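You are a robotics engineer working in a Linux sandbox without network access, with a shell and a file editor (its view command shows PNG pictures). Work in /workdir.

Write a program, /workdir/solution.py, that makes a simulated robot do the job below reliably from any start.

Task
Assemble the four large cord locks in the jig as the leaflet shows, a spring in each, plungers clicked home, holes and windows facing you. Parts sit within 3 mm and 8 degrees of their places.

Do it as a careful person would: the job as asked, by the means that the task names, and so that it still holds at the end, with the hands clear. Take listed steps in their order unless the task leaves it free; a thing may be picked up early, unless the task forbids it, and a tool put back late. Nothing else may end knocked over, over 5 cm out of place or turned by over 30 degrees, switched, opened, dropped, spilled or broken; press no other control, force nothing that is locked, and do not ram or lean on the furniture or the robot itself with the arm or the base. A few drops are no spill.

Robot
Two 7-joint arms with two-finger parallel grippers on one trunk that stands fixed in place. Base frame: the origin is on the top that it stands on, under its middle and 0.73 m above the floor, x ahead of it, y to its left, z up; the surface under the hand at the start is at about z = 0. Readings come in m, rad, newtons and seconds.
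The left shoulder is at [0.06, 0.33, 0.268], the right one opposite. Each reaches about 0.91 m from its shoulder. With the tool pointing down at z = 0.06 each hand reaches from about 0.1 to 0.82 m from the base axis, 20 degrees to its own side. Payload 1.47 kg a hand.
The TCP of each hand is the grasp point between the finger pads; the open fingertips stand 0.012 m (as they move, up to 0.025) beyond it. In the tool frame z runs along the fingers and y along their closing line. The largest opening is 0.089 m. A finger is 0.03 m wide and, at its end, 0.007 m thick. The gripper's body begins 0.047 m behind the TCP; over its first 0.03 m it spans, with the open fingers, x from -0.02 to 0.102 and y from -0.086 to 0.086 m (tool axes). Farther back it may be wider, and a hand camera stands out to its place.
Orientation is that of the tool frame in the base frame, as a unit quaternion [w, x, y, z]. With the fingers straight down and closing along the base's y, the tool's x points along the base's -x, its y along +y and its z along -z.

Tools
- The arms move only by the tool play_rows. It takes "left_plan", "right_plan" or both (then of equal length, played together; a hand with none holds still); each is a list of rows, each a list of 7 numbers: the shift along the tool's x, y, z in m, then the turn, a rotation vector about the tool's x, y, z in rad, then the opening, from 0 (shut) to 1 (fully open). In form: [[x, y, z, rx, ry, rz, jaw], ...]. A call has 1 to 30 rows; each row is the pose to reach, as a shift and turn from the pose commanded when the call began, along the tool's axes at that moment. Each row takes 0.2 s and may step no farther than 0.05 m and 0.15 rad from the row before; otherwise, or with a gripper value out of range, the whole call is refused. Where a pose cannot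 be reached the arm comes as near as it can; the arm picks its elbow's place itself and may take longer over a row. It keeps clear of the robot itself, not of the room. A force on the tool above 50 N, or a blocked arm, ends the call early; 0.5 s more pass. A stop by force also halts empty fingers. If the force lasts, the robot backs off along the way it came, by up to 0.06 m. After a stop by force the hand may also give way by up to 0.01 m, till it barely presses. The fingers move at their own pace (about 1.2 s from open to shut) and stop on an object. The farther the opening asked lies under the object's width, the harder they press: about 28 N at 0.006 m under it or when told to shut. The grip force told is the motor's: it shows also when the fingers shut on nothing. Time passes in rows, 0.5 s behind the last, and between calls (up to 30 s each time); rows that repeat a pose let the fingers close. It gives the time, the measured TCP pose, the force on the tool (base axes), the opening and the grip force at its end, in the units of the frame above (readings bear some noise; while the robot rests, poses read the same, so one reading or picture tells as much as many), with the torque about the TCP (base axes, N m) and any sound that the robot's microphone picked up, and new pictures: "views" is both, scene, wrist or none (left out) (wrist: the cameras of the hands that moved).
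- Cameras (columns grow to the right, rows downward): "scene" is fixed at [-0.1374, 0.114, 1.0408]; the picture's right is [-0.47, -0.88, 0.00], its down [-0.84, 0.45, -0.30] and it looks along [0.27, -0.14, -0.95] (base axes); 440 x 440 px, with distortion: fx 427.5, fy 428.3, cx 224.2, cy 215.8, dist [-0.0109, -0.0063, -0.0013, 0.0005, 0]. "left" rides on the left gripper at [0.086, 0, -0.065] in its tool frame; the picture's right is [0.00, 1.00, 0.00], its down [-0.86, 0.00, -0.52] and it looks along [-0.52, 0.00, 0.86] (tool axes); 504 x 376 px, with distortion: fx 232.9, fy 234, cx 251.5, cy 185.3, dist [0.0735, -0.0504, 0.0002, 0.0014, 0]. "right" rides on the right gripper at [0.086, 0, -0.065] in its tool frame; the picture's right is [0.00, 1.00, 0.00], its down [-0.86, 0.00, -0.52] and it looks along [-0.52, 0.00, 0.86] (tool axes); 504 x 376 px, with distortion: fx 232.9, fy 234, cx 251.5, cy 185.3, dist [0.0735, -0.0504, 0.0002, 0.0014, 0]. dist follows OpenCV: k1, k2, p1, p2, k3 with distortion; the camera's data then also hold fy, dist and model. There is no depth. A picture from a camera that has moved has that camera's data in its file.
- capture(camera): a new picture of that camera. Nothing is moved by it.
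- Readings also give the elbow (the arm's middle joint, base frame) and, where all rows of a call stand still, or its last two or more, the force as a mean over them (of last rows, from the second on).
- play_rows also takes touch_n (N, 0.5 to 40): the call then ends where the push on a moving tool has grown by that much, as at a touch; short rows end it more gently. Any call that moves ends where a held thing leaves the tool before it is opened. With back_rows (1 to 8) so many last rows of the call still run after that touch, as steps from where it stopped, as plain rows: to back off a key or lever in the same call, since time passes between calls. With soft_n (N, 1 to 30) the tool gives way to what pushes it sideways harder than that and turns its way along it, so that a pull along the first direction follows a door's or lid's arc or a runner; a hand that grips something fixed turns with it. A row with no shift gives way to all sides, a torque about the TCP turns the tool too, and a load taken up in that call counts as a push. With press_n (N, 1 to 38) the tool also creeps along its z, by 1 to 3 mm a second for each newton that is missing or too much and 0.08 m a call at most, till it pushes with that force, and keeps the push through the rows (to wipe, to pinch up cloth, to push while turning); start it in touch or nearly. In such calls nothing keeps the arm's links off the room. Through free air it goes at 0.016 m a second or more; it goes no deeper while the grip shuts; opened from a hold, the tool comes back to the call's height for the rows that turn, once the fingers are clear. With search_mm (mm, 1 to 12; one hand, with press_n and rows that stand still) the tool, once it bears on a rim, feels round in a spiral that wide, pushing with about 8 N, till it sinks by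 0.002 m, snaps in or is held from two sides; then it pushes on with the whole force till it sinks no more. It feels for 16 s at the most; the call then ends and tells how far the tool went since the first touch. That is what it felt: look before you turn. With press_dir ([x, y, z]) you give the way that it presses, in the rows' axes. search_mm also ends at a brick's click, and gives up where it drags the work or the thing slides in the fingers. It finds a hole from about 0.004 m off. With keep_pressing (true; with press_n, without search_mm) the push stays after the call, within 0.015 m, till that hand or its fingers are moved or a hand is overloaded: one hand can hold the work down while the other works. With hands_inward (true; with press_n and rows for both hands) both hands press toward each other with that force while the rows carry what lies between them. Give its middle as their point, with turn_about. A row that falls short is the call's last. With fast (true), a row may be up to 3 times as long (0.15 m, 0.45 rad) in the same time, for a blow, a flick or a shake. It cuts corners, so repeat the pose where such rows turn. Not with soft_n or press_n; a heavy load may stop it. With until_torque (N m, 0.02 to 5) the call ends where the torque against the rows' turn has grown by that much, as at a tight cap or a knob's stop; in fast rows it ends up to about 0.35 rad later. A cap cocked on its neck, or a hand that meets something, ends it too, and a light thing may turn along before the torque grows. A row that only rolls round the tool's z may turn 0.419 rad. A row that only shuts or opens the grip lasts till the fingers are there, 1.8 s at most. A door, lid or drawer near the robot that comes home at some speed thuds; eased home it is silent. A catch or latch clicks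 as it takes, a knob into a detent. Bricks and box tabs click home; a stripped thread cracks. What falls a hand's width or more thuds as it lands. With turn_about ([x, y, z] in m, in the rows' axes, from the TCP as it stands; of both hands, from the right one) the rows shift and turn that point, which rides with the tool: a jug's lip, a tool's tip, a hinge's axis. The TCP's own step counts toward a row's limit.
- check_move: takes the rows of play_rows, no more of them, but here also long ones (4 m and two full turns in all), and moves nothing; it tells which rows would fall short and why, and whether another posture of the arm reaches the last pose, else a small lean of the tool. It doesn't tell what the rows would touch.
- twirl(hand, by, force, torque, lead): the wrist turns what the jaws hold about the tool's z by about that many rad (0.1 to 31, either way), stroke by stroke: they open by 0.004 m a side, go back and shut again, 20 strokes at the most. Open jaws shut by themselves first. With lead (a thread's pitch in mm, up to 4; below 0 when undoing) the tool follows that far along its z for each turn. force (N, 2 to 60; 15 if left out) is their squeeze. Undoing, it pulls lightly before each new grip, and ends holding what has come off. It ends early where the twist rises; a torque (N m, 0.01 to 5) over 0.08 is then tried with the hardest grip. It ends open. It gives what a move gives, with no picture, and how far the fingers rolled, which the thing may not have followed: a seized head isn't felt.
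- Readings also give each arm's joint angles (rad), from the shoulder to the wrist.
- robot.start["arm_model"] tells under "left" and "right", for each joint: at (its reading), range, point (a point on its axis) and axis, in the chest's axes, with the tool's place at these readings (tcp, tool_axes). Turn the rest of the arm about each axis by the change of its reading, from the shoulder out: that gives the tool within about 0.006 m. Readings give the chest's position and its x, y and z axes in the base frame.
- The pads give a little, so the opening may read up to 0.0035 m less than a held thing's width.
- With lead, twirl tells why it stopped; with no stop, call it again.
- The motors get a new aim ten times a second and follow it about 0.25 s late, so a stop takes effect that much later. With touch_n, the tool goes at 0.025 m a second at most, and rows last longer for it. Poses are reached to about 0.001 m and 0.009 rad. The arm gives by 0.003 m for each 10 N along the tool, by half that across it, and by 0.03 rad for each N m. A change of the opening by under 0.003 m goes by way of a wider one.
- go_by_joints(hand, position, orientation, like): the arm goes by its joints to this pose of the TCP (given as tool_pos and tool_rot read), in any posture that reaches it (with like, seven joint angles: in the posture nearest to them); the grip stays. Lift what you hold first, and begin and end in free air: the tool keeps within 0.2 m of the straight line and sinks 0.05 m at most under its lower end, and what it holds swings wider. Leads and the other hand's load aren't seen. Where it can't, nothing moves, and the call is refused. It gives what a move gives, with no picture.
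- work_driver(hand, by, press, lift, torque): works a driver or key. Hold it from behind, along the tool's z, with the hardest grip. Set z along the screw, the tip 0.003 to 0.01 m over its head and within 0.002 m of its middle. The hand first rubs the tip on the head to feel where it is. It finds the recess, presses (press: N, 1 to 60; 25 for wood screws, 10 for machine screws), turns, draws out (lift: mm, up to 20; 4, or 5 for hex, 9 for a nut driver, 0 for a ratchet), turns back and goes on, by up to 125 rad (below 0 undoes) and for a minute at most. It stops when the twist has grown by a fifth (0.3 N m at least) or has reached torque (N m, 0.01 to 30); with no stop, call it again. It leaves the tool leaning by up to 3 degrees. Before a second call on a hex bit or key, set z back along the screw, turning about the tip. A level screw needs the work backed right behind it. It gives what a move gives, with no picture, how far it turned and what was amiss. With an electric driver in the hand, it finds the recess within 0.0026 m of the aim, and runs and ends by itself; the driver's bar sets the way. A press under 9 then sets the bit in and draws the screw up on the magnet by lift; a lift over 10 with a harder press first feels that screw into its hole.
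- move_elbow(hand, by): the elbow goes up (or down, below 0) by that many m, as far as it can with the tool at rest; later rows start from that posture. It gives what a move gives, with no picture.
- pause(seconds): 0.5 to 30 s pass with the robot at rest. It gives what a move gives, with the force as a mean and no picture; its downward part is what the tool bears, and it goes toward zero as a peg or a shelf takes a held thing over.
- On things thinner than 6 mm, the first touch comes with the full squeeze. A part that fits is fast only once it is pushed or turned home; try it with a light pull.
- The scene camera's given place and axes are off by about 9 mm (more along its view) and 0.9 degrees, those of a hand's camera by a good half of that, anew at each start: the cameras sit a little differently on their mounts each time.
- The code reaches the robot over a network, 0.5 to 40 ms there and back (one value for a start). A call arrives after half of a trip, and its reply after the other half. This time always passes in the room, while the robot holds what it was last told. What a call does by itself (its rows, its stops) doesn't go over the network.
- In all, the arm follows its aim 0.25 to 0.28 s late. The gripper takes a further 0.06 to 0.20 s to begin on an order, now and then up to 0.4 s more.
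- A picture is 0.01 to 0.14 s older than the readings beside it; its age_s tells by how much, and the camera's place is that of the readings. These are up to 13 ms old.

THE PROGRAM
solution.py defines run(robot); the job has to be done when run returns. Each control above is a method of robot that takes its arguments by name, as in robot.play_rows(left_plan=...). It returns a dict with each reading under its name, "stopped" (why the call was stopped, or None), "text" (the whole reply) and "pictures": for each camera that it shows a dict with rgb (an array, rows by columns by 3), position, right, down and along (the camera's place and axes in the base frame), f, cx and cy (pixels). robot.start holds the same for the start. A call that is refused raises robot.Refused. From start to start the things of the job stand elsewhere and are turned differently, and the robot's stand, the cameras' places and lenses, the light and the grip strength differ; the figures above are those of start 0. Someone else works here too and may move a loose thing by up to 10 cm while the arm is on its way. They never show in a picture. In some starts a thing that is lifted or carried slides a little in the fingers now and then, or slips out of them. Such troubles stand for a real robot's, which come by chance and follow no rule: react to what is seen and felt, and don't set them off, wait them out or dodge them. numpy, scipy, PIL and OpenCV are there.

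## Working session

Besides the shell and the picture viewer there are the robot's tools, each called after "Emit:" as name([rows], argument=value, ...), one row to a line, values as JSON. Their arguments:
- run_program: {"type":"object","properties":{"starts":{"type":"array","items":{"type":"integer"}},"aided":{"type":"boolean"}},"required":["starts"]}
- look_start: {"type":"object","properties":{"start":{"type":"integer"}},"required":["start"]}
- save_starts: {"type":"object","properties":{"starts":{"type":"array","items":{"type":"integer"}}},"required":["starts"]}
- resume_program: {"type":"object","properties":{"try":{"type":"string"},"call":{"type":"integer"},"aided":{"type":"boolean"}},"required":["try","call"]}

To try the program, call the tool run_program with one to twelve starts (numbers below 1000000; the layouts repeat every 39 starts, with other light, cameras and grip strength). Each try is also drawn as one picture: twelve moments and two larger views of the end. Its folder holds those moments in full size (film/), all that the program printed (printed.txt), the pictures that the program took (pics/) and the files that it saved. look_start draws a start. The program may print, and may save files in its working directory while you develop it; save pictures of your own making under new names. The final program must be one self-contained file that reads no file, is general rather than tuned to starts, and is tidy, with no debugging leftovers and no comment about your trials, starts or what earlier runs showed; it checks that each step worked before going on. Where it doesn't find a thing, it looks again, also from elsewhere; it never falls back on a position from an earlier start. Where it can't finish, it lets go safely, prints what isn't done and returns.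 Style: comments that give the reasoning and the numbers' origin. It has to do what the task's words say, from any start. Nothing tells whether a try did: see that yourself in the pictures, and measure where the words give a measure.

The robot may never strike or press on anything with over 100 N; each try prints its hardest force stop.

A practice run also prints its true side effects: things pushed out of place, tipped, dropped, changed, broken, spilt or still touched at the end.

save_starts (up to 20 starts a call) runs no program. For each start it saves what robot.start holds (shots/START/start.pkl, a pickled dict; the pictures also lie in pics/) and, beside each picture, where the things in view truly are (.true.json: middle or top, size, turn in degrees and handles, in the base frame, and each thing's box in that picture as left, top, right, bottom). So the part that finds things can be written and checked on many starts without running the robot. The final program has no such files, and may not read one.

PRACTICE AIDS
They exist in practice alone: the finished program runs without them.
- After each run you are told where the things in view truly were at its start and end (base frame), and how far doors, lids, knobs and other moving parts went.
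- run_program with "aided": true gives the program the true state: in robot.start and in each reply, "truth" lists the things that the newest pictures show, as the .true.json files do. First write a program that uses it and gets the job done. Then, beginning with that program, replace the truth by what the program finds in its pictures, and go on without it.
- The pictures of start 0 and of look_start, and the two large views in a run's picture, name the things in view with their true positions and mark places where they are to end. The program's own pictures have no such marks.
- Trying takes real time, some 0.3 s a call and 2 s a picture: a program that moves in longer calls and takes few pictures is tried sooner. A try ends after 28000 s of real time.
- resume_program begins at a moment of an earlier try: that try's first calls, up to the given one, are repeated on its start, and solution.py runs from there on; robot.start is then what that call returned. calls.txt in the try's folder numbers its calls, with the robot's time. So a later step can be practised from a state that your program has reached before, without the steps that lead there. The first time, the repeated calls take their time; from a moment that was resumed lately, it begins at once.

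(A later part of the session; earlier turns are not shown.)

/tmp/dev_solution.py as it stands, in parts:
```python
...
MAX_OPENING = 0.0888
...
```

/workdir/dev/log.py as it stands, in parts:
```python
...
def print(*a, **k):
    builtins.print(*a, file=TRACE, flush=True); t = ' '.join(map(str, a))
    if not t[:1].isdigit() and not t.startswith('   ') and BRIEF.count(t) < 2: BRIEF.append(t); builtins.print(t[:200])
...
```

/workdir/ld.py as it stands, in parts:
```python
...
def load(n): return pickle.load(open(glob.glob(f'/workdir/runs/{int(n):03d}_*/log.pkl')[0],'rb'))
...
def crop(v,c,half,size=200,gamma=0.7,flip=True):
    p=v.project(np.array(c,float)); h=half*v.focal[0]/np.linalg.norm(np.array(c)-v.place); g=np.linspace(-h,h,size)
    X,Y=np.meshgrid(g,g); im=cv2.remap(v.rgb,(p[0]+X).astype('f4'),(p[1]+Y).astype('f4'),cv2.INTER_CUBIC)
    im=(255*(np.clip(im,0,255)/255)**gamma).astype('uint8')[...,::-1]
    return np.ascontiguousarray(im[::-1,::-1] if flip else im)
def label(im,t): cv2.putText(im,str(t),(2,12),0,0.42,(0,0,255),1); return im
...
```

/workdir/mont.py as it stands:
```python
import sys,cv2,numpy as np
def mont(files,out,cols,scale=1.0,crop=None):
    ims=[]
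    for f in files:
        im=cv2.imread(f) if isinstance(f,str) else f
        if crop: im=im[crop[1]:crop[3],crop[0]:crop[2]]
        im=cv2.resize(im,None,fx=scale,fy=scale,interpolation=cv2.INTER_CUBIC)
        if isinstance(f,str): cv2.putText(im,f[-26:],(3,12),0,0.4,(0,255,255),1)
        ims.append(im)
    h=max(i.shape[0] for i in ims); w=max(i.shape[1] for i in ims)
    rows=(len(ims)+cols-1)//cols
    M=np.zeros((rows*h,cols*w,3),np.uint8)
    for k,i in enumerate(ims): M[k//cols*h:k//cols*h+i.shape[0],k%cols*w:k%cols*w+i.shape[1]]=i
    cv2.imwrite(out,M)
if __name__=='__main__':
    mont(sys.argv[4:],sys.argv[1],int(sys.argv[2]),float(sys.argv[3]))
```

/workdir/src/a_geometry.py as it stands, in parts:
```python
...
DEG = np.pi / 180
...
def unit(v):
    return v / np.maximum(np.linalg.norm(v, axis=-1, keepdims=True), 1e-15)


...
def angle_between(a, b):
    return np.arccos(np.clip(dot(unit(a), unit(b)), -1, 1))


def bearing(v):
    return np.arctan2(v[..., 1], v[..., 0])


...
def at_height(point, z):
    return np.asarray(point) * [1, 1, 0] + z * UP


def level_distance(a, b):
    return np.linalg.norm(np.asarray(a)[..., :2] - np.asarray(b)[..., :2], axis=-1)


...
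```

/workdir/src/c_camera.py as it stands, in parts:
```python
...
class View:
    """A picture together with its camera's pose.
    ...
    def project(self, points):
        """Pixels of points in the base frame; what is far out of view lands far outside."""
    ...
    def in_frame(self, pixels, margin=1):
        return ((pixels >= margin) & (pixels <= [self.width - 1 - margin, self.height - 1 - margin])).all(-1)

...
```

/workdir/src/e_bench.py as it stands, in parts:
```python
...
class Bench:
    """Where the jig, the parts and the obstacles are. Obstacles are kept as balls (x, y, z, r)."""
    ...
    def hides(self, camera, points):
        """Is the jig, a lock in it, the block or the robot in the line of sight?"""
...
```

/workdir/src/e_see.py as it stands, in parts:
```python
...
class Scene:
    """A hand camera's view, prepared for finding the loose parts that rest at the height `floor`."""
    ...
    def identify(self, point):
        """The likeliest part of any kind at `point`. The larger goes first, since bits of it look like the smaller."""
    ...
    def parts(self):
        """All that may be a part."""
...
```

Emit:
run_program(starts=[301,344,412,487,533,608,671,729,796,850,913,978], aided=false)

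```text
start 301: the program ran to its end; ended at 1190 s after 489 calls; force stops 0; side effects: none; picture: runs/040_start301/film.png
truly, at the start (base frame, m): large lock shell middle [0.44, 0.263, 0.011], turned 158.0 degrees; large lock shell middle [0.166, 0.284, 0.011], turned 107.0 degrees; lock spring middle [0.35, 0.105, 0.007], turned 167.0 degrees; large lock shell middle [0.119, 0.195, 0.011], turned 114.0 degrees; large lock shell middle [0.188, 0.21, 0.011], turned -124.0 degrees; large lock plunger middle [0.123, -0.06, 0.01], turned 11.0 degrees; large lock plunger middle [0.241, 0.14, 0.01], turned -53.0 degrees; large lock plunger middle [0.211, 0.058, 0.01], turned -173.0 degrees; large lock plunger middle [0.321, -0.095, 0.01], turned 46.0 degrees; cord lock leaflet middle [0.585, 0.125, 0.133], turned -91.0 degrees; spring block middle [0.41, 0.12, 0.006], turned -90.0 degrees; stock carton middle [0.635, 0.403, 0.147], turned -85.0 degrees; stock carton middle [0.635, 0.397, 0.105], turned -89.0 degrees; cord spool middle [0.625, -0.15, 0.038], turned -160.0 degrees; stock carton middle [0.635, 0.403, 0.063], turned -93.0 degrees; stock carton middle [0.635, 0.397, 0.021], turned -88.0 degrees
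truly, at the end (base frame, m): large lock shell middle [0.313, 0.095, 0.026], turned -91.0 degrees; lock spring middle [0.313, 0.095, 0.024], turned 49.0 degrees; large lock shell middle [0.314, 0.044, 0.026], turned -91.0 degrees; large lock shell middle [0.316, 0.195, 0.026], turned 90.0 degrees; large lock shell middle [0.314, 0.145, 0.026], turned -91.0 degrees; large lock plunger middle [0.313, 0.095, 0.037], turned 89.0 degrees; large lock plunger middle [0.314, 0.145, 0.037], turned 89.0 degrees; large lock plunger middle [0.316, 0.195, 0.037], turned -90.0 degrees; large lock plunger middle [0.314, 0.044, 0.037], turned 90.0 degrees; buckle leaflet middle [0.604, -0.58, 0.133], turned -90.0 degrees; stock carton middle [0.635, 0.403, 0.147], turned -85.0 degrees; stock carton middle [0.635, 0.397, 0.105], turned -89.0 degrees; black buckle body middle [0.344, -0.342, 0.007], turned -82.0 degrees; stock carton middle [0.635, 0.403, 0.063], turned -93.0 degrees; red buckle body middle [0.253, -0.342, 0.006], turned -80.0 degrees
Setback: the beige shell slipped out of the fingers.
Setback: the beige plunger slipped out of the fingers.
All four locks are assembled.

start 344: the program ran to its end; ended at 888 s after 370 calls; force stops 0; side effects: none; picture: runs/040_start344/film.png
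truly, at the start (base frame, m): large lock shell middle [0.258, 0.368, 0.011], turned 21.0 degrees; lock spring middle [0.262, 0.304, 0.007], turned -161.0 degrees; large lock shell middle [0.412, 0.178, 0.011], turned 39.0 degrees; lock spring middle [0.362, 0.444, 0.007], turned -17.0 degrees; large lock shell middle [0.429, 0.591, 0.011], turned 4.0 degrees; lock spring middle [0.383, 0.551, 0.007], turned -165.0 degrees; large lock shell middle [0.469, 0.517, 0.011], turned -46.0 degrees; large lock plunger middle [0.42, 0.116, 0.01], turned 33.0 degrees; large lock plunger middle [0.301, 0.171, 0.01], turned -71.0 degrees; large lock plunger middle [0.359, 0.202, 0.01], turned 92.0 degrees; large lock plunger middle [0.373, 0.243, 0.01], turned -22.0 degrees; cord spool middle [0.625, 0.1, 0.038], turned -160.0 degrees; cord spool middle [0.605, -0.055, 0.038], turned -52.0 degrees; yellow buckle body middle [0.344, -0.02, 0.006], turned -104.0 degrees; cord lock leaflet middle [0.604, 0.37, 0.133], turned -90.0 degrees; blue buckle body middle [0.426, -0.093, 0.006], turned -84.0 degrees
truly, at the end (base frame, m): large lock shell middle [0.315, 0.444, 0.026], turned -91.0 degrees; large lock shell middle [0.314, 0.394, 0.026], turned 90.0 degrees; large lock shell middle [0.314, 0.345, 0.026], turned 90.0 degrees; lock spring middle [0.315, 0.345, 0.024], turned 136.0 degrees; large lock shell middle [0.313, 0.295, 0.026], turned 89.0 degrees; large lock plunger middle [0.314, 0.345, 0.037], turned -91.0 degrees; large lock plunger middle [0.313, 0.295, 0.037], turned 89.0 degrees; large lock plunger middle [0.315, 0.444, 0.037], turned 90.0 degrees; large lock plunger middle [0.314, 0.394, 0.037], turned 90.0 degrees; stock carton middle [0.635, 0.653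, 0.147], turned -85.0 degrees; stock carton middle [0.635, 0.647, 0.105], turned -89.0 degrees; stock carton middle [0.635, 0.653, 0.063], turned -93.0 degrees; stock carton middle [0.635, 0.647, 0.021], turned -88.0 degrees; spring block middle [0.41, 0.37, 0.006], turned -90.0 degrees; cord lock leaflet middle [0.604, 0.37, 0.133], turned -90.0 degrees
The spring in shell 1 leans; rocking the shell.
The spring in shell 2 leans; rocking the shell.
The spring in shell 3 leans; rocking the shell.
All four locks are assembled.

start 412: the program ran to its end; ended at 883 s after 711 calls; force stops 0; side effects: none; picture: runs/040_start412/film.png
truly, at the start (base frame, m): large lock shell middle [0.677, -0.388, 0.011], turned -119.0 degrees; lock spring middle [0.266, -0.394, 0.007], turned 110.0 degrees; large lock shell middle [0.542, -0.459, 0.011], turned 84.0 degrees; lock spring middle [0.431, -0.372, 0.007], turned -105.0 degrees; large lock shell middle [0.419, -0.507, 0.011], turned -115.0 degrees; large lock shell middle [0.456, -0.323, 0.011], turned 128.0 degrees; large lock plunger middle [0.346, -0.262, 0.01], turned -160.0 degrees; large lock plunger middle [0.573, -0.271, 0.01], turned -13.0 degrees; large lock plunger middle [0.456, -0.396, 0.01], turned 131.0 degrees; large lock plunger middle [0.313, -0.295, 0.01], turned -9.0 degrees; cord lock leaflet middle [0.224, -0.653, 0.133], turned 134.0 degrees; spring block middle [0.361, -0.516, 0.006], turned 135.0 degrees; stock carton middle [0.402, -0.875, 0.147], turned 140.0 degrees; stock carton middle [0.397, -0.871, 0.105], turned 136.0 degrees; green buckle body middle [0.191, -0.138, 0.006], turned 130.0 degrees; stock carton middle [0.402, -0.875, 0.063], turned 132.0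 degrees
truly, at the end (base frame, m): large lock shell middle [0.41, -0.431, 0.026], turned 135.0 degrees; large lock shell middle [0.444, -0.466, 0.026], turned -45.0 degrees; lock spring middle [0.481, -0.501, 0.024], turned -179.0 degrees; large lock shell middle [0.482, -0.501, 0.026], turned -44.0 degrees; large lock shell middle [0.374, -0.396, 0.026], turned 137.0 degrees; large lock plunger middle [0.41, -0.431, 0.037], turned -44.0 degrees; large lock plunger middle [0.444, -0.466, 0.037], turned -45.0 degrees; large lock plunger middle [0.482, -0.501, 0.037], turned -46.0 degrees; large lock plunger middle [0.374, -0.396, 0.037], turned -46.0 degrees; cord lock leaflet middle [0.224, -0.653, 0.133], turned 134.0 degrees; stock carton middle [0.402, -0.875, 0.147], turned 140.0 degrees; stock carton middle [0.397, -0.871, 0.105], turned 136.0 degrees; spring block middle [0.361, -0.516, 0.006], turned 135.0 degrees; stock carton middle [0.402, -0.875, 0.063], turned 132.0 degrees; stock carton middle [0.397, -0.871, 0.021], turned 137.0 degrees
All four locks are assembled.

start 487: the program ran to its end; ended at 789 s after 330 calls; force stops 0; side effects: none; picture: runs/040_start487/film.png
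truly, at the start (base frame, m): large lock shell middle [0.207, 0.334, 0.011], turned 77.0 degrees; large lock shell middle [0.223, 0.232, 0.011], turned 110.0 degrees; lock spring middle [0.106, -0.035, 0.007], turned 149.0 degrees; large lock shell middle [0.218, -0.118, 0.011], turned 132.0 degrees; lock spring middle [0.152, -0.096, 0.007], turned -127.0 degrees; large lock shell middle [0.363, 0.34, 0.011], turned -83.0 degrees; lock spring middle [0.256, -0.19, 0.007], turned 80.0 degrees; large lock plunger middle [0.221, 0.041, 0.01], turned 54.0 degrees; large lock plunger middle [0.393, -0.048, 0.01], turned 51.0 degrees; large lock plunger middle [0.182, 0.095, 0.01], turned -128.0 degrees; large lock plunger middle [0.164, 0.036, 0.01], turned 80.0 degrees; cord lock leaflet middle [0.55, 0.075, 0.133], turned -91.0 degrees; stock carton middle [0.585, 0.353, 0.147], turned -85.0 degrees; spring block middle [0.36, 0.07, 0.006], turned -90.0 degrees; stock carton middle [0.585, 0.347, 0.105], turned -89.0 degrees; stock carton middle [0.585, 0.353, 0.063], turned -93.0 degrees
truly, at the end (base frame, m): large lock shell middle [0.265, 0.044, 0.026], turned -90.0 degrees; large lock shell middle [0.266, 0.095, 0.026], turned 90.0 degrees; large lock shell middle [0.266, 0.144, 0.026], turned 89.0 degrees; lock spring middle [0.265, 0.044, 0.024], turned 159.0 degrees; large lock shell middle [0.266, -0.006, 0.026], turned -89.0 degrees; large lock plunger middle [0.265, 0.044, 0.037], turned 90.0 degrees; large lock plunger middle [0.266, -0.006, 0.037], turned -89.0 degrees; large lock plunger middle [0.266, 0.144, 0.037], turned -89.0 degrees; large lock plunger middle [0.266, 0.095, 0.037], turned -90.0 degrees; buckle leaflet middle [0.554, -0.63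, 0.133], turned -90.0 degrees; stock carton middle [0.585, 0.353, 0.147], turned -85.0 degrees; black buckle body middle [0.294, -0.392, 0.007], turned -82.0 degrees; stock carton middle [0.585, 0.347, 0.105], turned -89.0 degrees; red buckle body middle [0.203, -0.392, 0.006], turned -80.0 degrees; stock carton middle [0.585, 0.353, 0.063], turned -93.0 degrees
Setback: the left arm was stopped on its way.
All four locks are assembled.

start 533: the program ran to its end; ended at 904 s after 384 calls; force stops 0; side effects: none; picture: runs/040_start533/film.png
truly, at the start (base frame, m): large lock shell middle [0.25, 0.522, 0.011], turned -102.0 degrees; lock spring middle [0.197, 0.296, 0.007], turned -17.0 degrees; large lock shell middle [0.339, 0.652, 0.011], turned -24.0 degrees; lock spring middle [0.275, 0.223, 0.007], turned 115.0 degrees; large lock shell middle [0.173, 0.522, 0.011], turned -15.0 degrees; lock spring middle [0.394, 0.711, 0.007], turned -23.0 degrees; large lock shell middle [0.413, 0.658, 0.011], turned 116.0 degrees; large lock plunger middle [0.119, 0.4, 0.01], turned -49.0 degrees; large lock plunger middle [0.301, 0.172, 0.01], turned -47.0 degrees; large lock plunger middle [0.351, 0.378, 0.01], turned -83.0 degrees; large lock plunger middle [0.36, 0.193, 0.01], turned 87.0 degrees; black buckle body middle [0.344, 0.008, 0.007], turned -82.0 degrees; blue buckle body middle [0.426, 0.007, 0.006], turned -84.0 degrees; yellow buckle body middle [0.344, 0.08, 0.006], turned -104.0 degrees; green buckle body middle [0.263, 0.083, 0.006], turned -95.0 degrees; red buckle body middle [0.253, 0.008, 0.006], turned -80.0 degrees
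truly, at the end (base frame, m): large lock shell middle [0.315, 0.545, 0.026], turned 90.0 degrees; large lock shell middle [0.314, 0.395, 0.026], turned 91.0 degrees; large lock shell middle [0.315, 0.445, 0.026], turned -91.0 degrees; large lock shell middle [0.315, 0.495, 0.026], turned 92.0 degrees; lock spring middle [0.315, 0.445, 0.024], turned -78.0 degrees; large lock plunger middle [0.315, 0.445, 0.037], turned -90.0 degrees; large lock plunger middle [0.314, 0.395, 0.037], turned 89.0 degrees; large lock plunger middle [0.315, 0.545, 0.037], turned -84.0 degrees; large lock plunger middle [0.315, 0.495, 0.037], turned 90.0 degrees; cord lock leaflet middle [0.564, 0.463, 0.133], turned -90.0 degrees; spring block middle [0.41, 0.47, 0.006], turned -90.0 degrees; stock carton middle [0.635, 0.753, 0.063], turned -93.0 degrees; buckle leaflet middle [0.604, -0.23, 0.133], turned -90.0 degrees; stock carton middle [0.635, 0.747, 0.021], turned -88.0 degrees
The spring in shell 4 leans; rocking the shell.
All four locks are assembled.

start 608: the program ran to its end; ended at 1094 s after 455 calls; force stops 0; side effects: none; picture: runs/040_start608/film.png
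truly, at the start (base frame, m): large lock shell middle [0.273, 0.455, 0.011], turned -171.0 degrees; lock spring middle [0.443, 0.2, 0.007], turned 175.0 degrees; large lock shell middle [0.425, 0.602, 0.011], turned 111.0 degrees; lock spring middle [0.254, 0.354, 0.007], turned -114.0 degrees; large lock shell middle [0.22, 0.448, 0.011], turned 95.0 degrees; large lock shell middle [0.457, 0.38, 0.011], turned 84.0 degrees; large lock plunger middle [0.317, 0.179, 0.01], turned -136.0 degrees; large lock plunger middle [0.226, 0.295, 0.01], turned -35.0 degrees; large lock plunger middle [0.368, 0.148, 0.01], turned -169.0 degrees; large lock plunger middle [0.278, 0.211, 0.01], turned 158.0 degrees; yellow buckle body middle [0.344, -0.02, 0.006], turned -104.0 degrees; black buckle body middle [0.344, -0.092, 0.007], turned -82.0 degrees; blue buckle body middle [0.426, -0.093, 0.006], turned -84.0 degrees; green buckle body middle [0.263, -0.017, 0.006], turned -95.0 degrees; cord lock leaflet middle [0.604, 0.37, 0.133], turned -90.0 degrees; red buckle body middle [0.253, -0.092, 0.006], turned -80.0 degrees
truly, at the end (base frame, m): large lock shell middle [0.315, 0.344, 0.026], turned 90.0 degrees; lock spring middle [0.315, 0.344, 0.024], turned -146.0 degrees; large lock shell middle [0.314, 0.293, 0.026], turned 91.0 degrees; large lock shell middle [0.314, 0.444, 0.026], turned 92.0 degrees; large lock shell middle [0.313, 0.395, 0.026], turned -92.0 degrees; large lock plunger middle [0.314, 0.444, 0.037], turned 90.0 degrees; large lock plunger middle [0.315, 0.294, 0.037], turned 91.0 degrees; large lock plunger middle [0.315, 0.344, 0.037], turned 90.0 degrees; large lock plunger middle [0.313, 0.395, 0.037], turned -90.0 degrees; stock carton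 middle [0.635, 0.653, 0.147], turned -85.0 degrees; stock carton middle [0.635, 0.647, 0.105], turned -89.0 degrees; stock carton middle [0.635, 0.653, 0.063], turned -93.0 degrees; stock carton middle [0.635, 0.647, 0.021], turned -88.0 degrees; spring block middle [0.41, 0.37, 0.006], turned -90.0 degrees; cord lock leaflet middle [0.604, 0.37, 0.133], turned -90.0 degrees
The spring in shell 3 leans; rocking the shell.
Setback: the beige plunger slipped out of the fingers.
Setback: the black plunger slipped out of the fingers.
All four locks are assembled.

start 671: the program ran to its end; ended at 1700 s after 711 calls; force stops 0; side effects: none; picture: runs/040_start671/film.png
truly, at the start (base frame, m): large lock shell middle [0.197, -0.013, 0.011], turned 58.0 degrees; lock spring middle [0.302, 0.116, 0.007], turned -43.0 degrees; large lock shell middle [0.189, 0.174, 0.011], turned -60.0 degrees; large lock shell middle [0.349, 0.196, 0.011], turned -18.0 degrees; lock spring middle [0.301, 0.266, 0.007], turned -45.0 degrees; large lock shell middle [0.17, 0.234, 0.011], turned -88.0 degrees; lock spring middle [0.279, -0.163, 0.007], turned -90.0 degrees; large lock plunger middle [0.315, -0.152, 0.01], turned -45.0 degrees; large lock plunger middle [0.096, -0.048, 0.01], turned -132.0 degrees; large lock plunger middle [0.217, 0.123, 0.01], turned -34.0 degrees; large lock plunger middle [0.139, -0.22, 0.01], turned 104.0 degrees; cord lock leaflet middle [0.551, 0.074, 0.133], turned -90.0 degrees; stock carton middle [0.585, 0.353, 0.147], turned -85.0 degrees; stock carton middle [0.585, 0.347, 0.105], turned -89.0 degrees; stock carton middle [0.585, 0.353, 0.063], turned -93.0 degrees; spring block middle [0.36, 0.07, 0.006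], turned -90.0 degrees
truly, at the end (base frame, m): large lock shell middle [0.263, 0.145, 0.026], turned 90.0 degrees; large lock shell middle [0.264, 0.096, 0.026], turned -92.0 degrees; large lock shell middle [0.264, 0.046, 0.026], turned 89.0 degrees; large lock shell middle [0.265, -0.006, 0.026], turned 91.0 degrees; large lock plunger middle [0.264, 0.046, 0.037], turned -90.0 degrees; large lock plunger middle [0.264, 0.096, 0.037], turned -88.0 degrees; large lock plunger middle [0.264, 0.145, 0.037], turned -90.0 degrees; large lock plunger middle [0.044, -0.228, 0.007], turned 10.0 degrees; buckle leaflet middle [0.554, -0.63, 0.133], turned -90.0 degrees; blue buckle body middle [0.376, -0.393, 0.006], turned -84.0 degrees; stock carton middle [0.585, 0.353, 0.147], turned -85.0 degrees; black buckle body middle [0.294, -0.392, 0.007], turned -82.0 degrees; stock carton middle [0.585, 0.347, 0.105], turned -89.0 degrees; red buckle body middle [0.203, -0.392, 0.006], turned -80.0 degrees; cord spool middle [0.555, -0.355, 0.038], turned -52.0 degrees; stock carton middle [0.585, 0.353, 0.063], turned -93.0 degrees
Setback: the beige plunger slipped out of the fingers.
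Setback: no beige plunger is to be seen.
Not done: the plunger of lock 4.

start 729: the program ran to its end; ended at 810 s after 348 calls; force stops 0; side effects: none; picture: runs/040_start729/film.png
truly, at the start (base frame, m): large lock shell middle [0.421, 0.439, 0.011], turned -25.0 degrees; large lock shell middle [0.392, 0.261, 0.011], turned -17.0 degrees; large lock shell middle [0.137, 0.196, 0.011], turned 14.0 degrees; large lock shell middle [0.209, 0.246, 0.011], turned -127.0 degrees; lock spring middle [0.389, 0.367, 0.007], turned -4.0 degrees; large lock plunger middle [0.222, -0.038, 0.01], turned -121.0 degrees; large lock plunger middle [0.279, 0.263, 0.01], turned 118.0 degrees; large lock plunger middle [0.327, -0.099, 0.01], turned 96.0 degrees; large lock plunger middle [0.264, -0.047, 0.01], turned 34.0 degrees; stock carton middle [0.635, 0.403, 0.147], turned -85.0 degrees; cord lock leaflet middle [0.604, 0.12, 0.133], turned -90.0 degrees; stock carton middle [0.635, 0.397, 0.105], turned -89.0 degrees; stock carton middle [0.635, 0.403, 0.063], turned -93.0 degrees; spring block middle [0.41, 0.12, 0.006], turned -90.0 degrees; stock carton middle [0.635, 0.397, 0.021], turned -88.0 degrees; cord spool middle [0.625, -0.15, 0.038], turned -160.0 degrees
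truly, at the end (base frame, m): large lock shell middle [0.314, 0.096, 0.026], turned 89.0 degrees; large lock shell middle [0.314, 0.144, 0.026], turned -88.0 degrees; large lock shell middle [0.315, 0.195, 0.026], turned 90.0 degrees; lock spring middle [0.314, 0.096, 0.024], turned -16.0 degrees; large lock shell middle [0.314, 0.045, 0.026], turned 89.0 degrees; large lock plunger middle [0.315, 0.195, 0.037], turned 89.0 degrees; large lock plunger middle [0.314, 0.144, 0.037], turned -90.0 degrees; large lock plunger middle [0.314, 0.096, 0.037], turned -90.0 degrees; large lock plunger middle [0.314, 0.045, 0.037], turned 90.0 degrees; buckle leaflet middle [0.604, -0.58, 0.133], turned -90.0 degrees; stock carton middle [0.635, 0.403, 0.147], turned -85.0 degrees; stock carton middle [0.635, 0.397, 0.105], turned -89.0 degrees; black buckle body middle [0.344, -0.342, 0.007], turned -82.0 degrees; red buckle body middle [0.253, -0.342, 0.006], turned -80.0 degrees; stock carton middle [0.635, 0.403, 0.063], turned -93.0 degrees
The spring in shell 4 leans; rocking the shell.
All four locks are assembled.

start 796: the program ran to its end; ended at 1187 s after 515 calls; force stops 0; side effects: none; picture: runs/040_start796/film.png
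truly, at the start (base frame, m): large lock shell middle [0.131, 0.083, 0.011], turned 60.0 degrees; large lock shell middle [0.245, 0.247, 0.011], turned -19.0 degrees; large lock shell middle [0.338, 0.296, 0.011], turned -45.0 degrees; lock spring middle [0.307, 0.184, 0.007], turned 45.0 degrees; large lock shell middle [0.21, 0.081, 0.011], turned -27.0 degrees; lock spring middle [0.313, 0.061, 0.007], turned 1.0 degrees; large lock plunger middle [0.382, -0.046, 0.01], turned 109.0 degrees; large lock plunger middle [0.301, 0.118, 0.01], turned 78.0 degrees; large lock plunger middle [0.068, -0.118, 0.01], turned 3.0 degrees; large lock plunger middle [0.231, -0.102, 0.01], turned -17.0 degrees; stock carton middle [0.585, 0.353, 0.147], turned -85.0 degrees; stock carton middle [0.585, 0.347, 0.105], turned -89.0 degrees; cord lock leaflet middle [0.554, 0.07, 0.133], turned -90.0 degrees; stock carton middle [0.585, 0.353, 0.063], turned -93.0 degrees; stock carton middle [0.585, 0.347, 0.021], turned -88.0 degrees; cord spool middle [0.575, -0.2, 0.038], turned -160.0 degrees
truly, at the end (base frame, m): large lock shell middle [0.265, 0.144, 0.026], turned -89.0 degrees; lock spring middle [0.265, 0.045, 0.024], turned -45.0 degrees; large lock shell middle [0.265, -0.005, 0.026], turned 93.0 degrees; large lock shell middle [0.265, 0.045, 0.026], turned -90.0 degrees; large lock shell middle [0.265, 0.096, 0.026], turned -88.0 degrees; large lock plunger middle [0.265, 0.144, 0.037], turned 89.0 degrees; large lock plunger middle [0.265, 0.096, 0.037], turned 91.0 degrees; large lock plunger middle [0.265, 0.045, 0.037], turned -91.0 degrees; large lock plunger middle [0.265, -0.005, 0.037], turned 89.0 degrees; buckle leaflet middle [0.554, -0.63,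 0.133], turned -90.0 degrees; stock carton middle [0.585, 0.353, 0.147], turned -85.0 degrees; blue buckle body middle [0.376, -0.393, 0.006], turned -84.0 degrees; black buckle body middle [0.294, -0.392, 0.007], turned -82.0 degrees; stock carton middle [0.585, 0.347, 0.105], turned -89.0 degrees; red buckle body middle [0.203, -0.392, 0.006], turned -80.0 degrees; cord spool middle [0.555, -0.355, 0.038], turned -52.0 degrees
Setback: the beige shell slipped out of the fingers.
The spring in shell 1 leans; rocking the shell.
Setback: the black plunger slipped out of the fingers.
All four locks are assembled.

start 850: the program ran to its end; ended at 843 s after 353 calls; force stops 0; side effects: none; picture: runs/040_start850/film.png
truly, at the start (base frame, m): large lock shell middle [0.317, 0.26, 0.011], turned -156.0 degrees; large lock shell middle [0.346, -0.087, 0.011], turned 171.0 degrees; lock spring middle [0.137, 0.038, 0.007], turned 140.0 degrees; large lock shell middle [0.2, 0.009, 0.011], turned 170.0 degrees; lock spring middle [0.136, 0.078, 0.007], turned -141.0 degrees; large lock shell middle [0.378, 0.197, 0.011], turned 60.0 degrees; large lock plunger middle [0.397, -0.076, 0.01], turned -48.0 degrees; large lock plunger middle [0.103, -0.017, 0.01], turned -151.0 degrees; large lock plunger middle [0.151, -0.087, 0.01], turned -82.0 degrees; large lock plunger middle [0.368, -0.135, 0.01], turned -100.0 degrees; stock carton middle [0.585, 0.353, 0.147], turned -85.0 degrees; stock carton middle [0.585, 0.347, 0.105], turned -89.0 degrees; stock carton middle [0.585, 0.353, 0.063], turned -93.0 degrees; cord lock leaflet middle [0.554, 0.07, 0.133], turned -90.0 degrees; stock carton middle [0.585, 0.347, 0.021], turned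 -88.0 degrees; spring block middle [0.36, 0.07, 0.006], turned -90.0 degrees
truly, at the end (base frame, m): large lock shell middle [0.264, 0.044, 0.026], turned 90.0 degrees; lock spring middle [0.264, 0.044, 0.024], turned -140.0 degrees; large lock shell middle [0.265, -0.005, 0.026], turned 91.0 degrees; large lock shell middle [0.266, 0.145, 0.026], turned -91.0 degrees; large lock shell middle [0.264, 0.096, 0.026], turned -91.0 degrees; large lock plunger middle [0.264, 0.044, 0.037], turned 90.0 degrees; large lock plunger middle [0.265, 0.096, 0.037], turned -90.0 degrees; large lock plunger middle [0.266, 0.145, 0.037], turned 90.0 degrees; large lock plunger middle [0.265, -0.005, 0.037], turned 90.0 degrees; buckle leaflet middle [0.554, -0.63, 0.133], turned -90.0 degrees; stock carton middle [0.585, 0.353, 0.147], turned -85.0 degrees; black buckle body middle [0.294, -0.392, 0.007], turned -82.0 degrees; stock carton middle [0.585, 0.347, 0.105], turned -89.0 degrees; red buckle body middle [0.203, -0.392, 0.006], turned -80.0 degrees; stock carton middle [0.585, 0.353, 0.063], turned -93.0 degrees
Setback: the black shell slipped out of the fingers.
The black shell in nest 1 is turned by 14 degrees; turning it back.
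The spring in shell 1 leans; rocking the shell.
All four locks are assembled.

start 913: the program ran to its end; ended at 1421 s after 594 calls; force stops 0; side effects: none; picture: runs/040_start913/film.png
truly, at the start (base frame, m): large lock shell middle [0.131, 0.083, 0.011], turned 60.0 degrees; lock spring middle [0.34, 0.393, 0.007], turned -5.0 degrees; large lock shell middle [0.245, 0.247, 0.011], turned -19.0 degrees; lock spring middle [0.216, 0.038, 0.007], turned 82.0 degrees; large lock shell middle [0.338, 0.296, 0.011], turned -45.0 degrees; lock spring middle [0.307, 0.184, 0.007], turned 45.0 degrees; large lock shell middle [0.21, 0.081, 0.011], turned -27.0 degrees; lock spring middle [0.313, 0.061, 0.007], turned 1.0 degrees; large lock plunger middle [0.382, -0.046, 0.01], turned 109.0 degrees; large lock plunger middle [0.301, 0.118, 0.01], turned 78.0 degrees; large lock plunger middle [0.068, -0.118, 0.01], turned 3.0 degrees; large lock plunger middle [0.231, -0.102, 0.01], turned -17.0 degrees; stock carton middle [0.585, 0.353, 0.147], turned -85.0 degrees; stock carton middle [0.585, 0.347, 0.105], turned -89.0 degrees; stock carton middle [0.585, 0.353, 0.063], turned -93.0 degrees; stock carton middle [0.585, 0.347, 0.021], turned -88.0 degrees
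truly, at the end (base frame, m): large lock shell middle [0.264, 0.146, 0.026], turned 89.0 degrees; large lock shell middle [0.265, -0.005, 0.026], turned -90.0 degrees; large lock shell middle [0.264, 0.047, 0.026], turned -90.0 degrees; lock spring middle [0.264, 0.047, 0.024], turned 43.0 degrees; large lock shell middle [0.264, 0.094, 0.026], turned -86.0 degrees; large lock plunger middle [0.264, 0.146, 0.037], turned 90.0 degrees; large lock plunger middle [0.264, 0.094, 0.037], turned 90.0 degrees; large lock plunger middle [0.265, 0.046, 0.037], turned 91.0 degrees; large lock plunger middle [0.265, -0.005, 0.037], turned 90.0 degrees; buckle leaflet middle [0.554, -0.63, 0.133], turned -90.0 degrees; stock carton middle [0.585, 0.353, 0.147], turned -85.0 degrees; blue buckle body middle [0.376, -0.393, 0.006], turned -84.0 degrees; black buckle body middle [0.294, -0.392, 0.007], turned -82.0 degrees; stock carton middle [0.585, 0.347, 0.105], turned -89.0 degrees; red buckle body middle [0.203, -0.392, 0.006], turned -80.0 degrees; cord spool middle [0.555, -0.355, 0.038], turned -52.0 degrees
The spring in shell 3 leans; rocking the shell.
The spring in shell 4 leans; rocking the shell.
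Setback: the beige plunger slipped out of the fingers.
Setback: the beige plunger slipped out of the fingers.
Setback: there is no plunger in nest 3.
Setback: there is no plunger in nest 4.
All four locks are assembled.

start 978: the program ran to its end; ended at 784 s after 325 calls; force stops 0; side effects: none; picture: runs/040_start978/film.png
truly, at the start (base frame, m): large lock shell middle [0.451, 0.58, 0.011], turned -152.0 degrees; large lock shell middle [0.376, 0.73, 0.011], turned -111.0 degrees; large lock shell middle [0.454, 0.644, 0.011], turned 76.0 degrees; large lock shell middle [0.232, 0.504, 0.011], turned -166.0 degrees; large lock plunger middle [0.353, 0.381, 0.01], turned -77.0 degrees; large lock plunger middle [0.399, 0.062, 0.01], turned -77.0 degrees; large lock plunger middle [0.328, 0.172, 0.01], turned -136.0 degrees; large lock plunger middle [0.343, 0.249, 0.01], turned 85.0 degrees; yellow buckle body middle [0.344, 0.03, 0.006], turned -104.0 degrees; cord spool middle [0.605, -0.005, 0.038], turned -52.0 degrees; blue buckle body middle [0.426, -0.043, 0.006], turned -84.0 degrees; cord spool middle [0.625, 0.15, 0.038], turned -160.0 degrees; black buckle body middle [0.344, -0.042, 0.007], turned -82.0 degrees; cord spool middle [0.665, 0.07, 0.038], turned -104.0 degrees; green buckle body middle [0.263, 0.033, 0.006], turned -95.0 degrees; red buckle body middle [0.253, -0.042, 0.006], turned -80.0 degrees
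truly, at the end (base frame, m): large lock shell middle [0.314, 0.345, 0.026], turned 90.0 degrees; large lock shell middle [0.315, 0.395, 0.026], turned -91.0 degrees; lock spring middle [0.315, 0.396, 0.024], turned 163.0 degrees; large lock plunger middle [0.314, 0.345, 0.037], turned -92.0 degrees; large lock plunger middle [0.315, 0.395, 0.037], turned 90.0 degrees; buckle leaflet middle [0.604, -0.28, 0.133], turned -90.0 degrees; spring block middle [0.41, 0.42, 0.006], turned -90.0 degrees; stock carton middle [0.635, 0.703, 0.063], turned -93.0 degrees; cord lock leaflet middle [0.608, 0.415, 0.133], turned -89.0 degrees
All four locks are assembled.
```

```bash
cd /workdir && cp solution.py old/final_040.py && cp -r src old/c12 && ls runs/040_start978/pics | tail -4 && cat runs/040_start978/pics/$(ls runs/040_start978/pics | grep json | tail -1) | cut -c1-600; tail -12 runs/040_start978/calls.txt | cut -c1-200; grep -c snap runs/040_start978/calls.txt
```

```text
365_left.json
365_left.png
372_left.json
372_left.png
{"position": [0.3843, 0.3767, 0.0834], "right": [0.4219, -0.9067, 0.0001], "down": [-0.3212, -0.1493, 0.9352], "along": [-0.8478, -0.3946, -0.3542], "f": 232.9, "cx": 251.5, "cy": 185.3, "fy": 234.0, "dist": [0.0735, -0.0504, 0.0002, 0.0014, 0], "model": "radial", "age_s": 0.113}
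314 761.9 s check_move
315 765.6 s play_rows
316 769.2 s play_rows
317 770.5 s play_rows
318 772.2 s play_rows
319 773.5 s play_rows
320 774.8 s play_rows
321 776.5 s play_rows
322 776.6 s check_move
323 779.7 s play_rows
324 780.1 s check_move
325 783.9 s play_rows
0
```

```bash
cd /workdir && cat > o5.py <<'E'
# last close picture of each lock, from the program's own pictures
from ld import *
import json
def sheet(run,jigs,out,size=124):
    rows=[]
    for s,(x,y,yaw) in jigs.items():
        b=Bench(np.array([x,y,0]),yaw*DEG); ims=[]
        fs=sorted(glob.glob(f'runs/{run}_start{s}/pics/*_left.json')+glob.glob(f'runs/{run}_start{s}/pics/*_right.json'),key=lambda f:int(f.split('/')[-1].split('_')[0]))
        for n in b.nests:
            c=at_height(n.centre,0.033)
            for f in fs[::-1]:
                d=json.load(open(f)); r=c-d['position']
                if np.linalg.norm(r)<0.125 and angle_between(r,np.array(d['along']))<0.5 and unit(r)[2]>-0.7: break
            d['rgb']=cv2.imread(f[:-4]+'png')[...,::-1]
            ims.append(label(crop(View(d),c,0.026,size),f"{s} n{n.number} #{f.split('/')[-1][:3]}"))
        rows.append(np.hstack(ims))
    while len(rows)%3: rows.append(rows[0]*0)
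    cv2.imwrite(out,np.vstack([np.hstack([np.pad(r,((2,2),(8,8),(0,0))) for r in rows[i:i+3]]) for i in range(0,len(rows),3)]))
if __name__=='__main__':
    sheet('040',{301:(.315,.12,0),344:(.315,.37,0),412:(.428,-.449,-135),487:(.265,.07,0),533:(.315,.47,0),608:(.315,.37,0),671:(.265,.07,0),729:(.315,.12,0),796:(.265,.07,0),850:(.265,.07,0),913:(.265,.07,0),978:(.315,.42,0)},'v/a.png')
    sheet('040',{978:(.315,.42,0)},'v/b.png',330); im=cv2.imread('v/b.png'); cv2.imwrite('v/b.png',im[:,:im.shape[1]//3])
E
python o5.py
```

```text
(no output)
```

View /workdir/v/a.png

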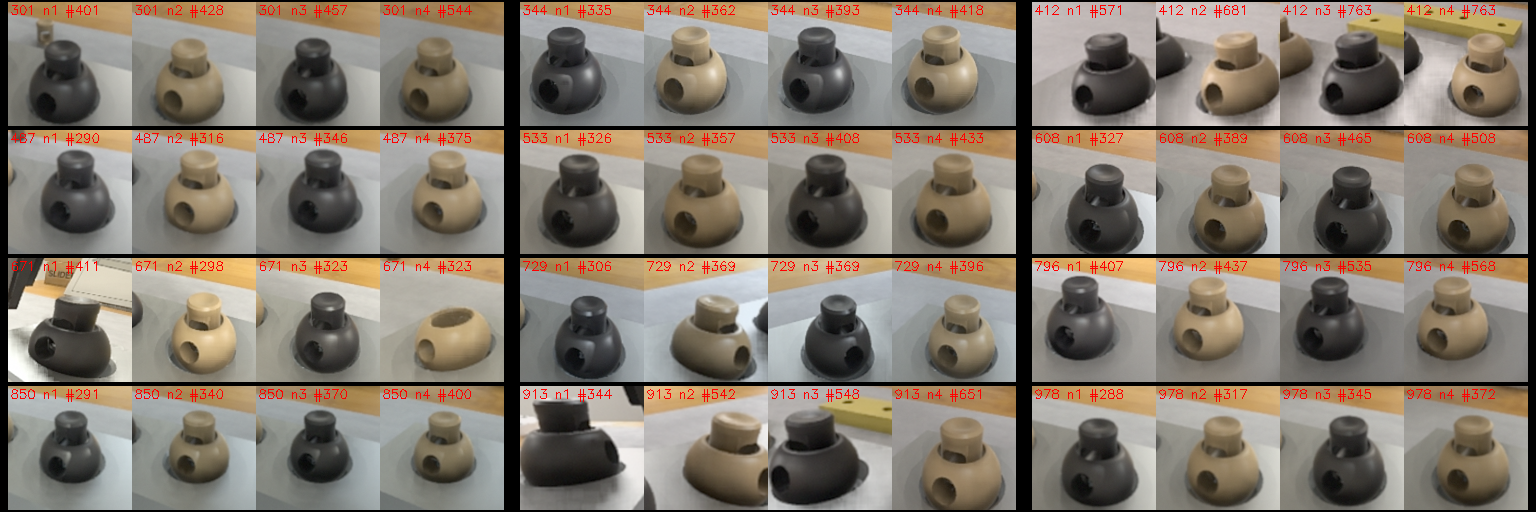

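View /workdir/v/b.png

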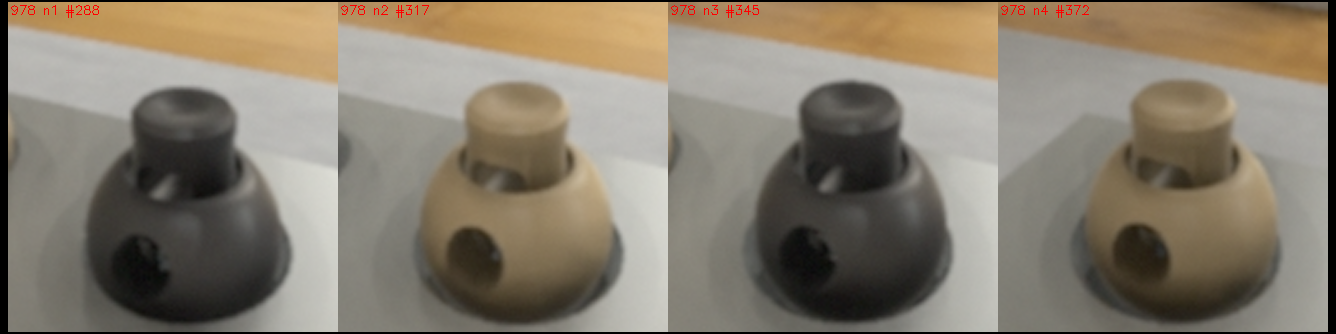

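```bash
cd /workdir && cat > o6.py <<'E'
from ld import *
import json
run=sys.argv[1]; c=np.array([float(x) for x in sys.argv[2:5]]); first=int(sys.argv[5]); b=Bench(np.array([float(sys.argv[6]),float(sys.argv[7]),0]),0.0)
fs=sorted(glob.glob(f'runs/{run}/pics/*_left.json')+glob.glob(f'runs/{run}/pics/*_right.json'),key=lambda f:int(f.split('/')[-1].split('_')[0])); ims=[]
for f in fs:
    n=int(f.split('/')[-1].split('_')[0])
    if n<first: continue
    d=json.load(open(f)); d['rgb']=cv2.imread(f[:-4]+'png')[...,::-1]; v=View(d,None,MAX_OPENING); s=c-v.place; p=v.project(c)
    if np.linalg.norm(s)<0.33 and s@v.axes[:,2]>0 and v.in_frame(p):
        sc=Scene(v,b); q=sc.identify(c); P=[x for x in sc.parts() if level_distance(x.centre,c)<0.02]
        t=f"{n}{f.split('_')[-1][0]} d{bearing(s)/DEG:.0f} e{np.arcsin(-unit(s)[2])/DEG:.0f} {np.linalg.norm(s)*1000:.0f}"
        print(t,(v.tool_place*1000).round(),q,round(q.belief,1),'hid' if b.hides(v.place,c) else '',[(str(x),round(x.belief,1)) for x in P])
        ims.append(label(crop(v,c,0.04,200),t))
ims=ims[:28]
while len(ims)%7: ims.append(ims[0]*0)
cv2.imwrite('v/a.png',np.vstack([np.hstack(ims[i:i+7]) for i in range(0,len(ims),7)]))
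E
python o6.py 040_start671 0.044 -0.228 0.007 323 0.265 0.07
```

```text
325l d-177 e16 177 [ 106. -219.   59.] beige plunger -10.3  []
328l d-154 e23 190 [ 127. -227.   58.] steel spring -4.1  [('beige plunger', np.float64(-4.0))]
347l d162 e27 244 [ 180. -248.   53.] beige plunger -4.6  []
350l d-132 e31 221 [ 149. -169.   55.] black shell -inf  []
353l d-165 e30 214 [ 140. -218.   57.] beige plunger -5.1  []
358l d-152 e41 304 [ 205. -195.  141.] black shell -2.6  [('steel spring', np.float64(-0.6)), ('black shell', np.float64(-2.7))]
363l d-173 e51 256 [ 183. -124.  140.] beige plunger -0.7  [('beige plunger', np.float64(-0.9))]
367l d149 e39 311 [ 228. -267.  140.] beige plunger -0.2  []
369l d165 e46 275 [ 205. -195.  140.] beige plunger -1.7  [('steel spring', np.float64(-1.5)), ('beige plunger', np.float64(-3.8))]
381r d-120 e32 142 [  51. -215.   59.] beige plunger 2.1  [('beige plunger', np.float64(2.4))]
395r d-150 e78 203 [   4. -170.  140.] beige plunger 0.3  [('beige plunger', np.float64(0.1))]
400r d-13 e58 234 [   3. -170.  139.] beige plunger 2.6  [('beige plunger', np.float64(2.2))]
413l d-151 e40 200 [  86. -206.  113.] beige plunger 1.9  [('beige plunger', np.float64(1.5))]
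417l d-142 e38 276 [ 140. -132.  111.] beige plunger -0.7  [('steel spring', np.float64(1.9)), ('beige plunger', np.float64(-3.5))]
433l d-169 e45 238 [ 185. -277.  110.] beige plunger -0.4  [('beige plunger', np.float64(-0.7))]
481l d-128 e53 211 [ 162. -205.  110.] beige plunger 1.1  [('beige plunger', np.float64(-1.7))]
520r d-25 e32 218 [ -20. -181.  110.] beige plunger 0.7  [('beige plunger', np.float64(1.9))]
557l d-137 e30 293 [143. -56.  89.] beige plunger -0.6  []
570l d158 e43 216 [ 187. -200.   90.] beige plunger -4.1  [('steel spring', np.float64(-2.9))]
598l d171 e30 296 [ 211. -271.   90.] beige plunger -4.3  []
652l d-180 e37 213 [ 109. -227.  112.] beige plunger -3.5  [('beige plunger', np.float64(-3.9))]
659r d-46 e30 191 [  20. -165.   89.] beige plunger 2.8  [('beige plunger', np.float64(4.7))]
667l d-151 e40 200 [  87. -205.  113.] beige plunger -1.6  [('steel spring', np.float64(-0.9))]
688r d-102 e31 185 [  21. -165.   89.] beige plunger 0.2  [('steel spring', np.float64(8.0))]
710l d-137 e30 294 [144. -56.  90.] beige plunger 0.6  []
732l d-133 e51 190 [ 188. -199.   90.] beige plunger -1.0  [('beige plunger', np.float64(-1.8))]
752l d-137 e30 294 [144. -55.  90.] beige plunger -0.9  [('beige plunger', np.float64(-0.6))]
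```

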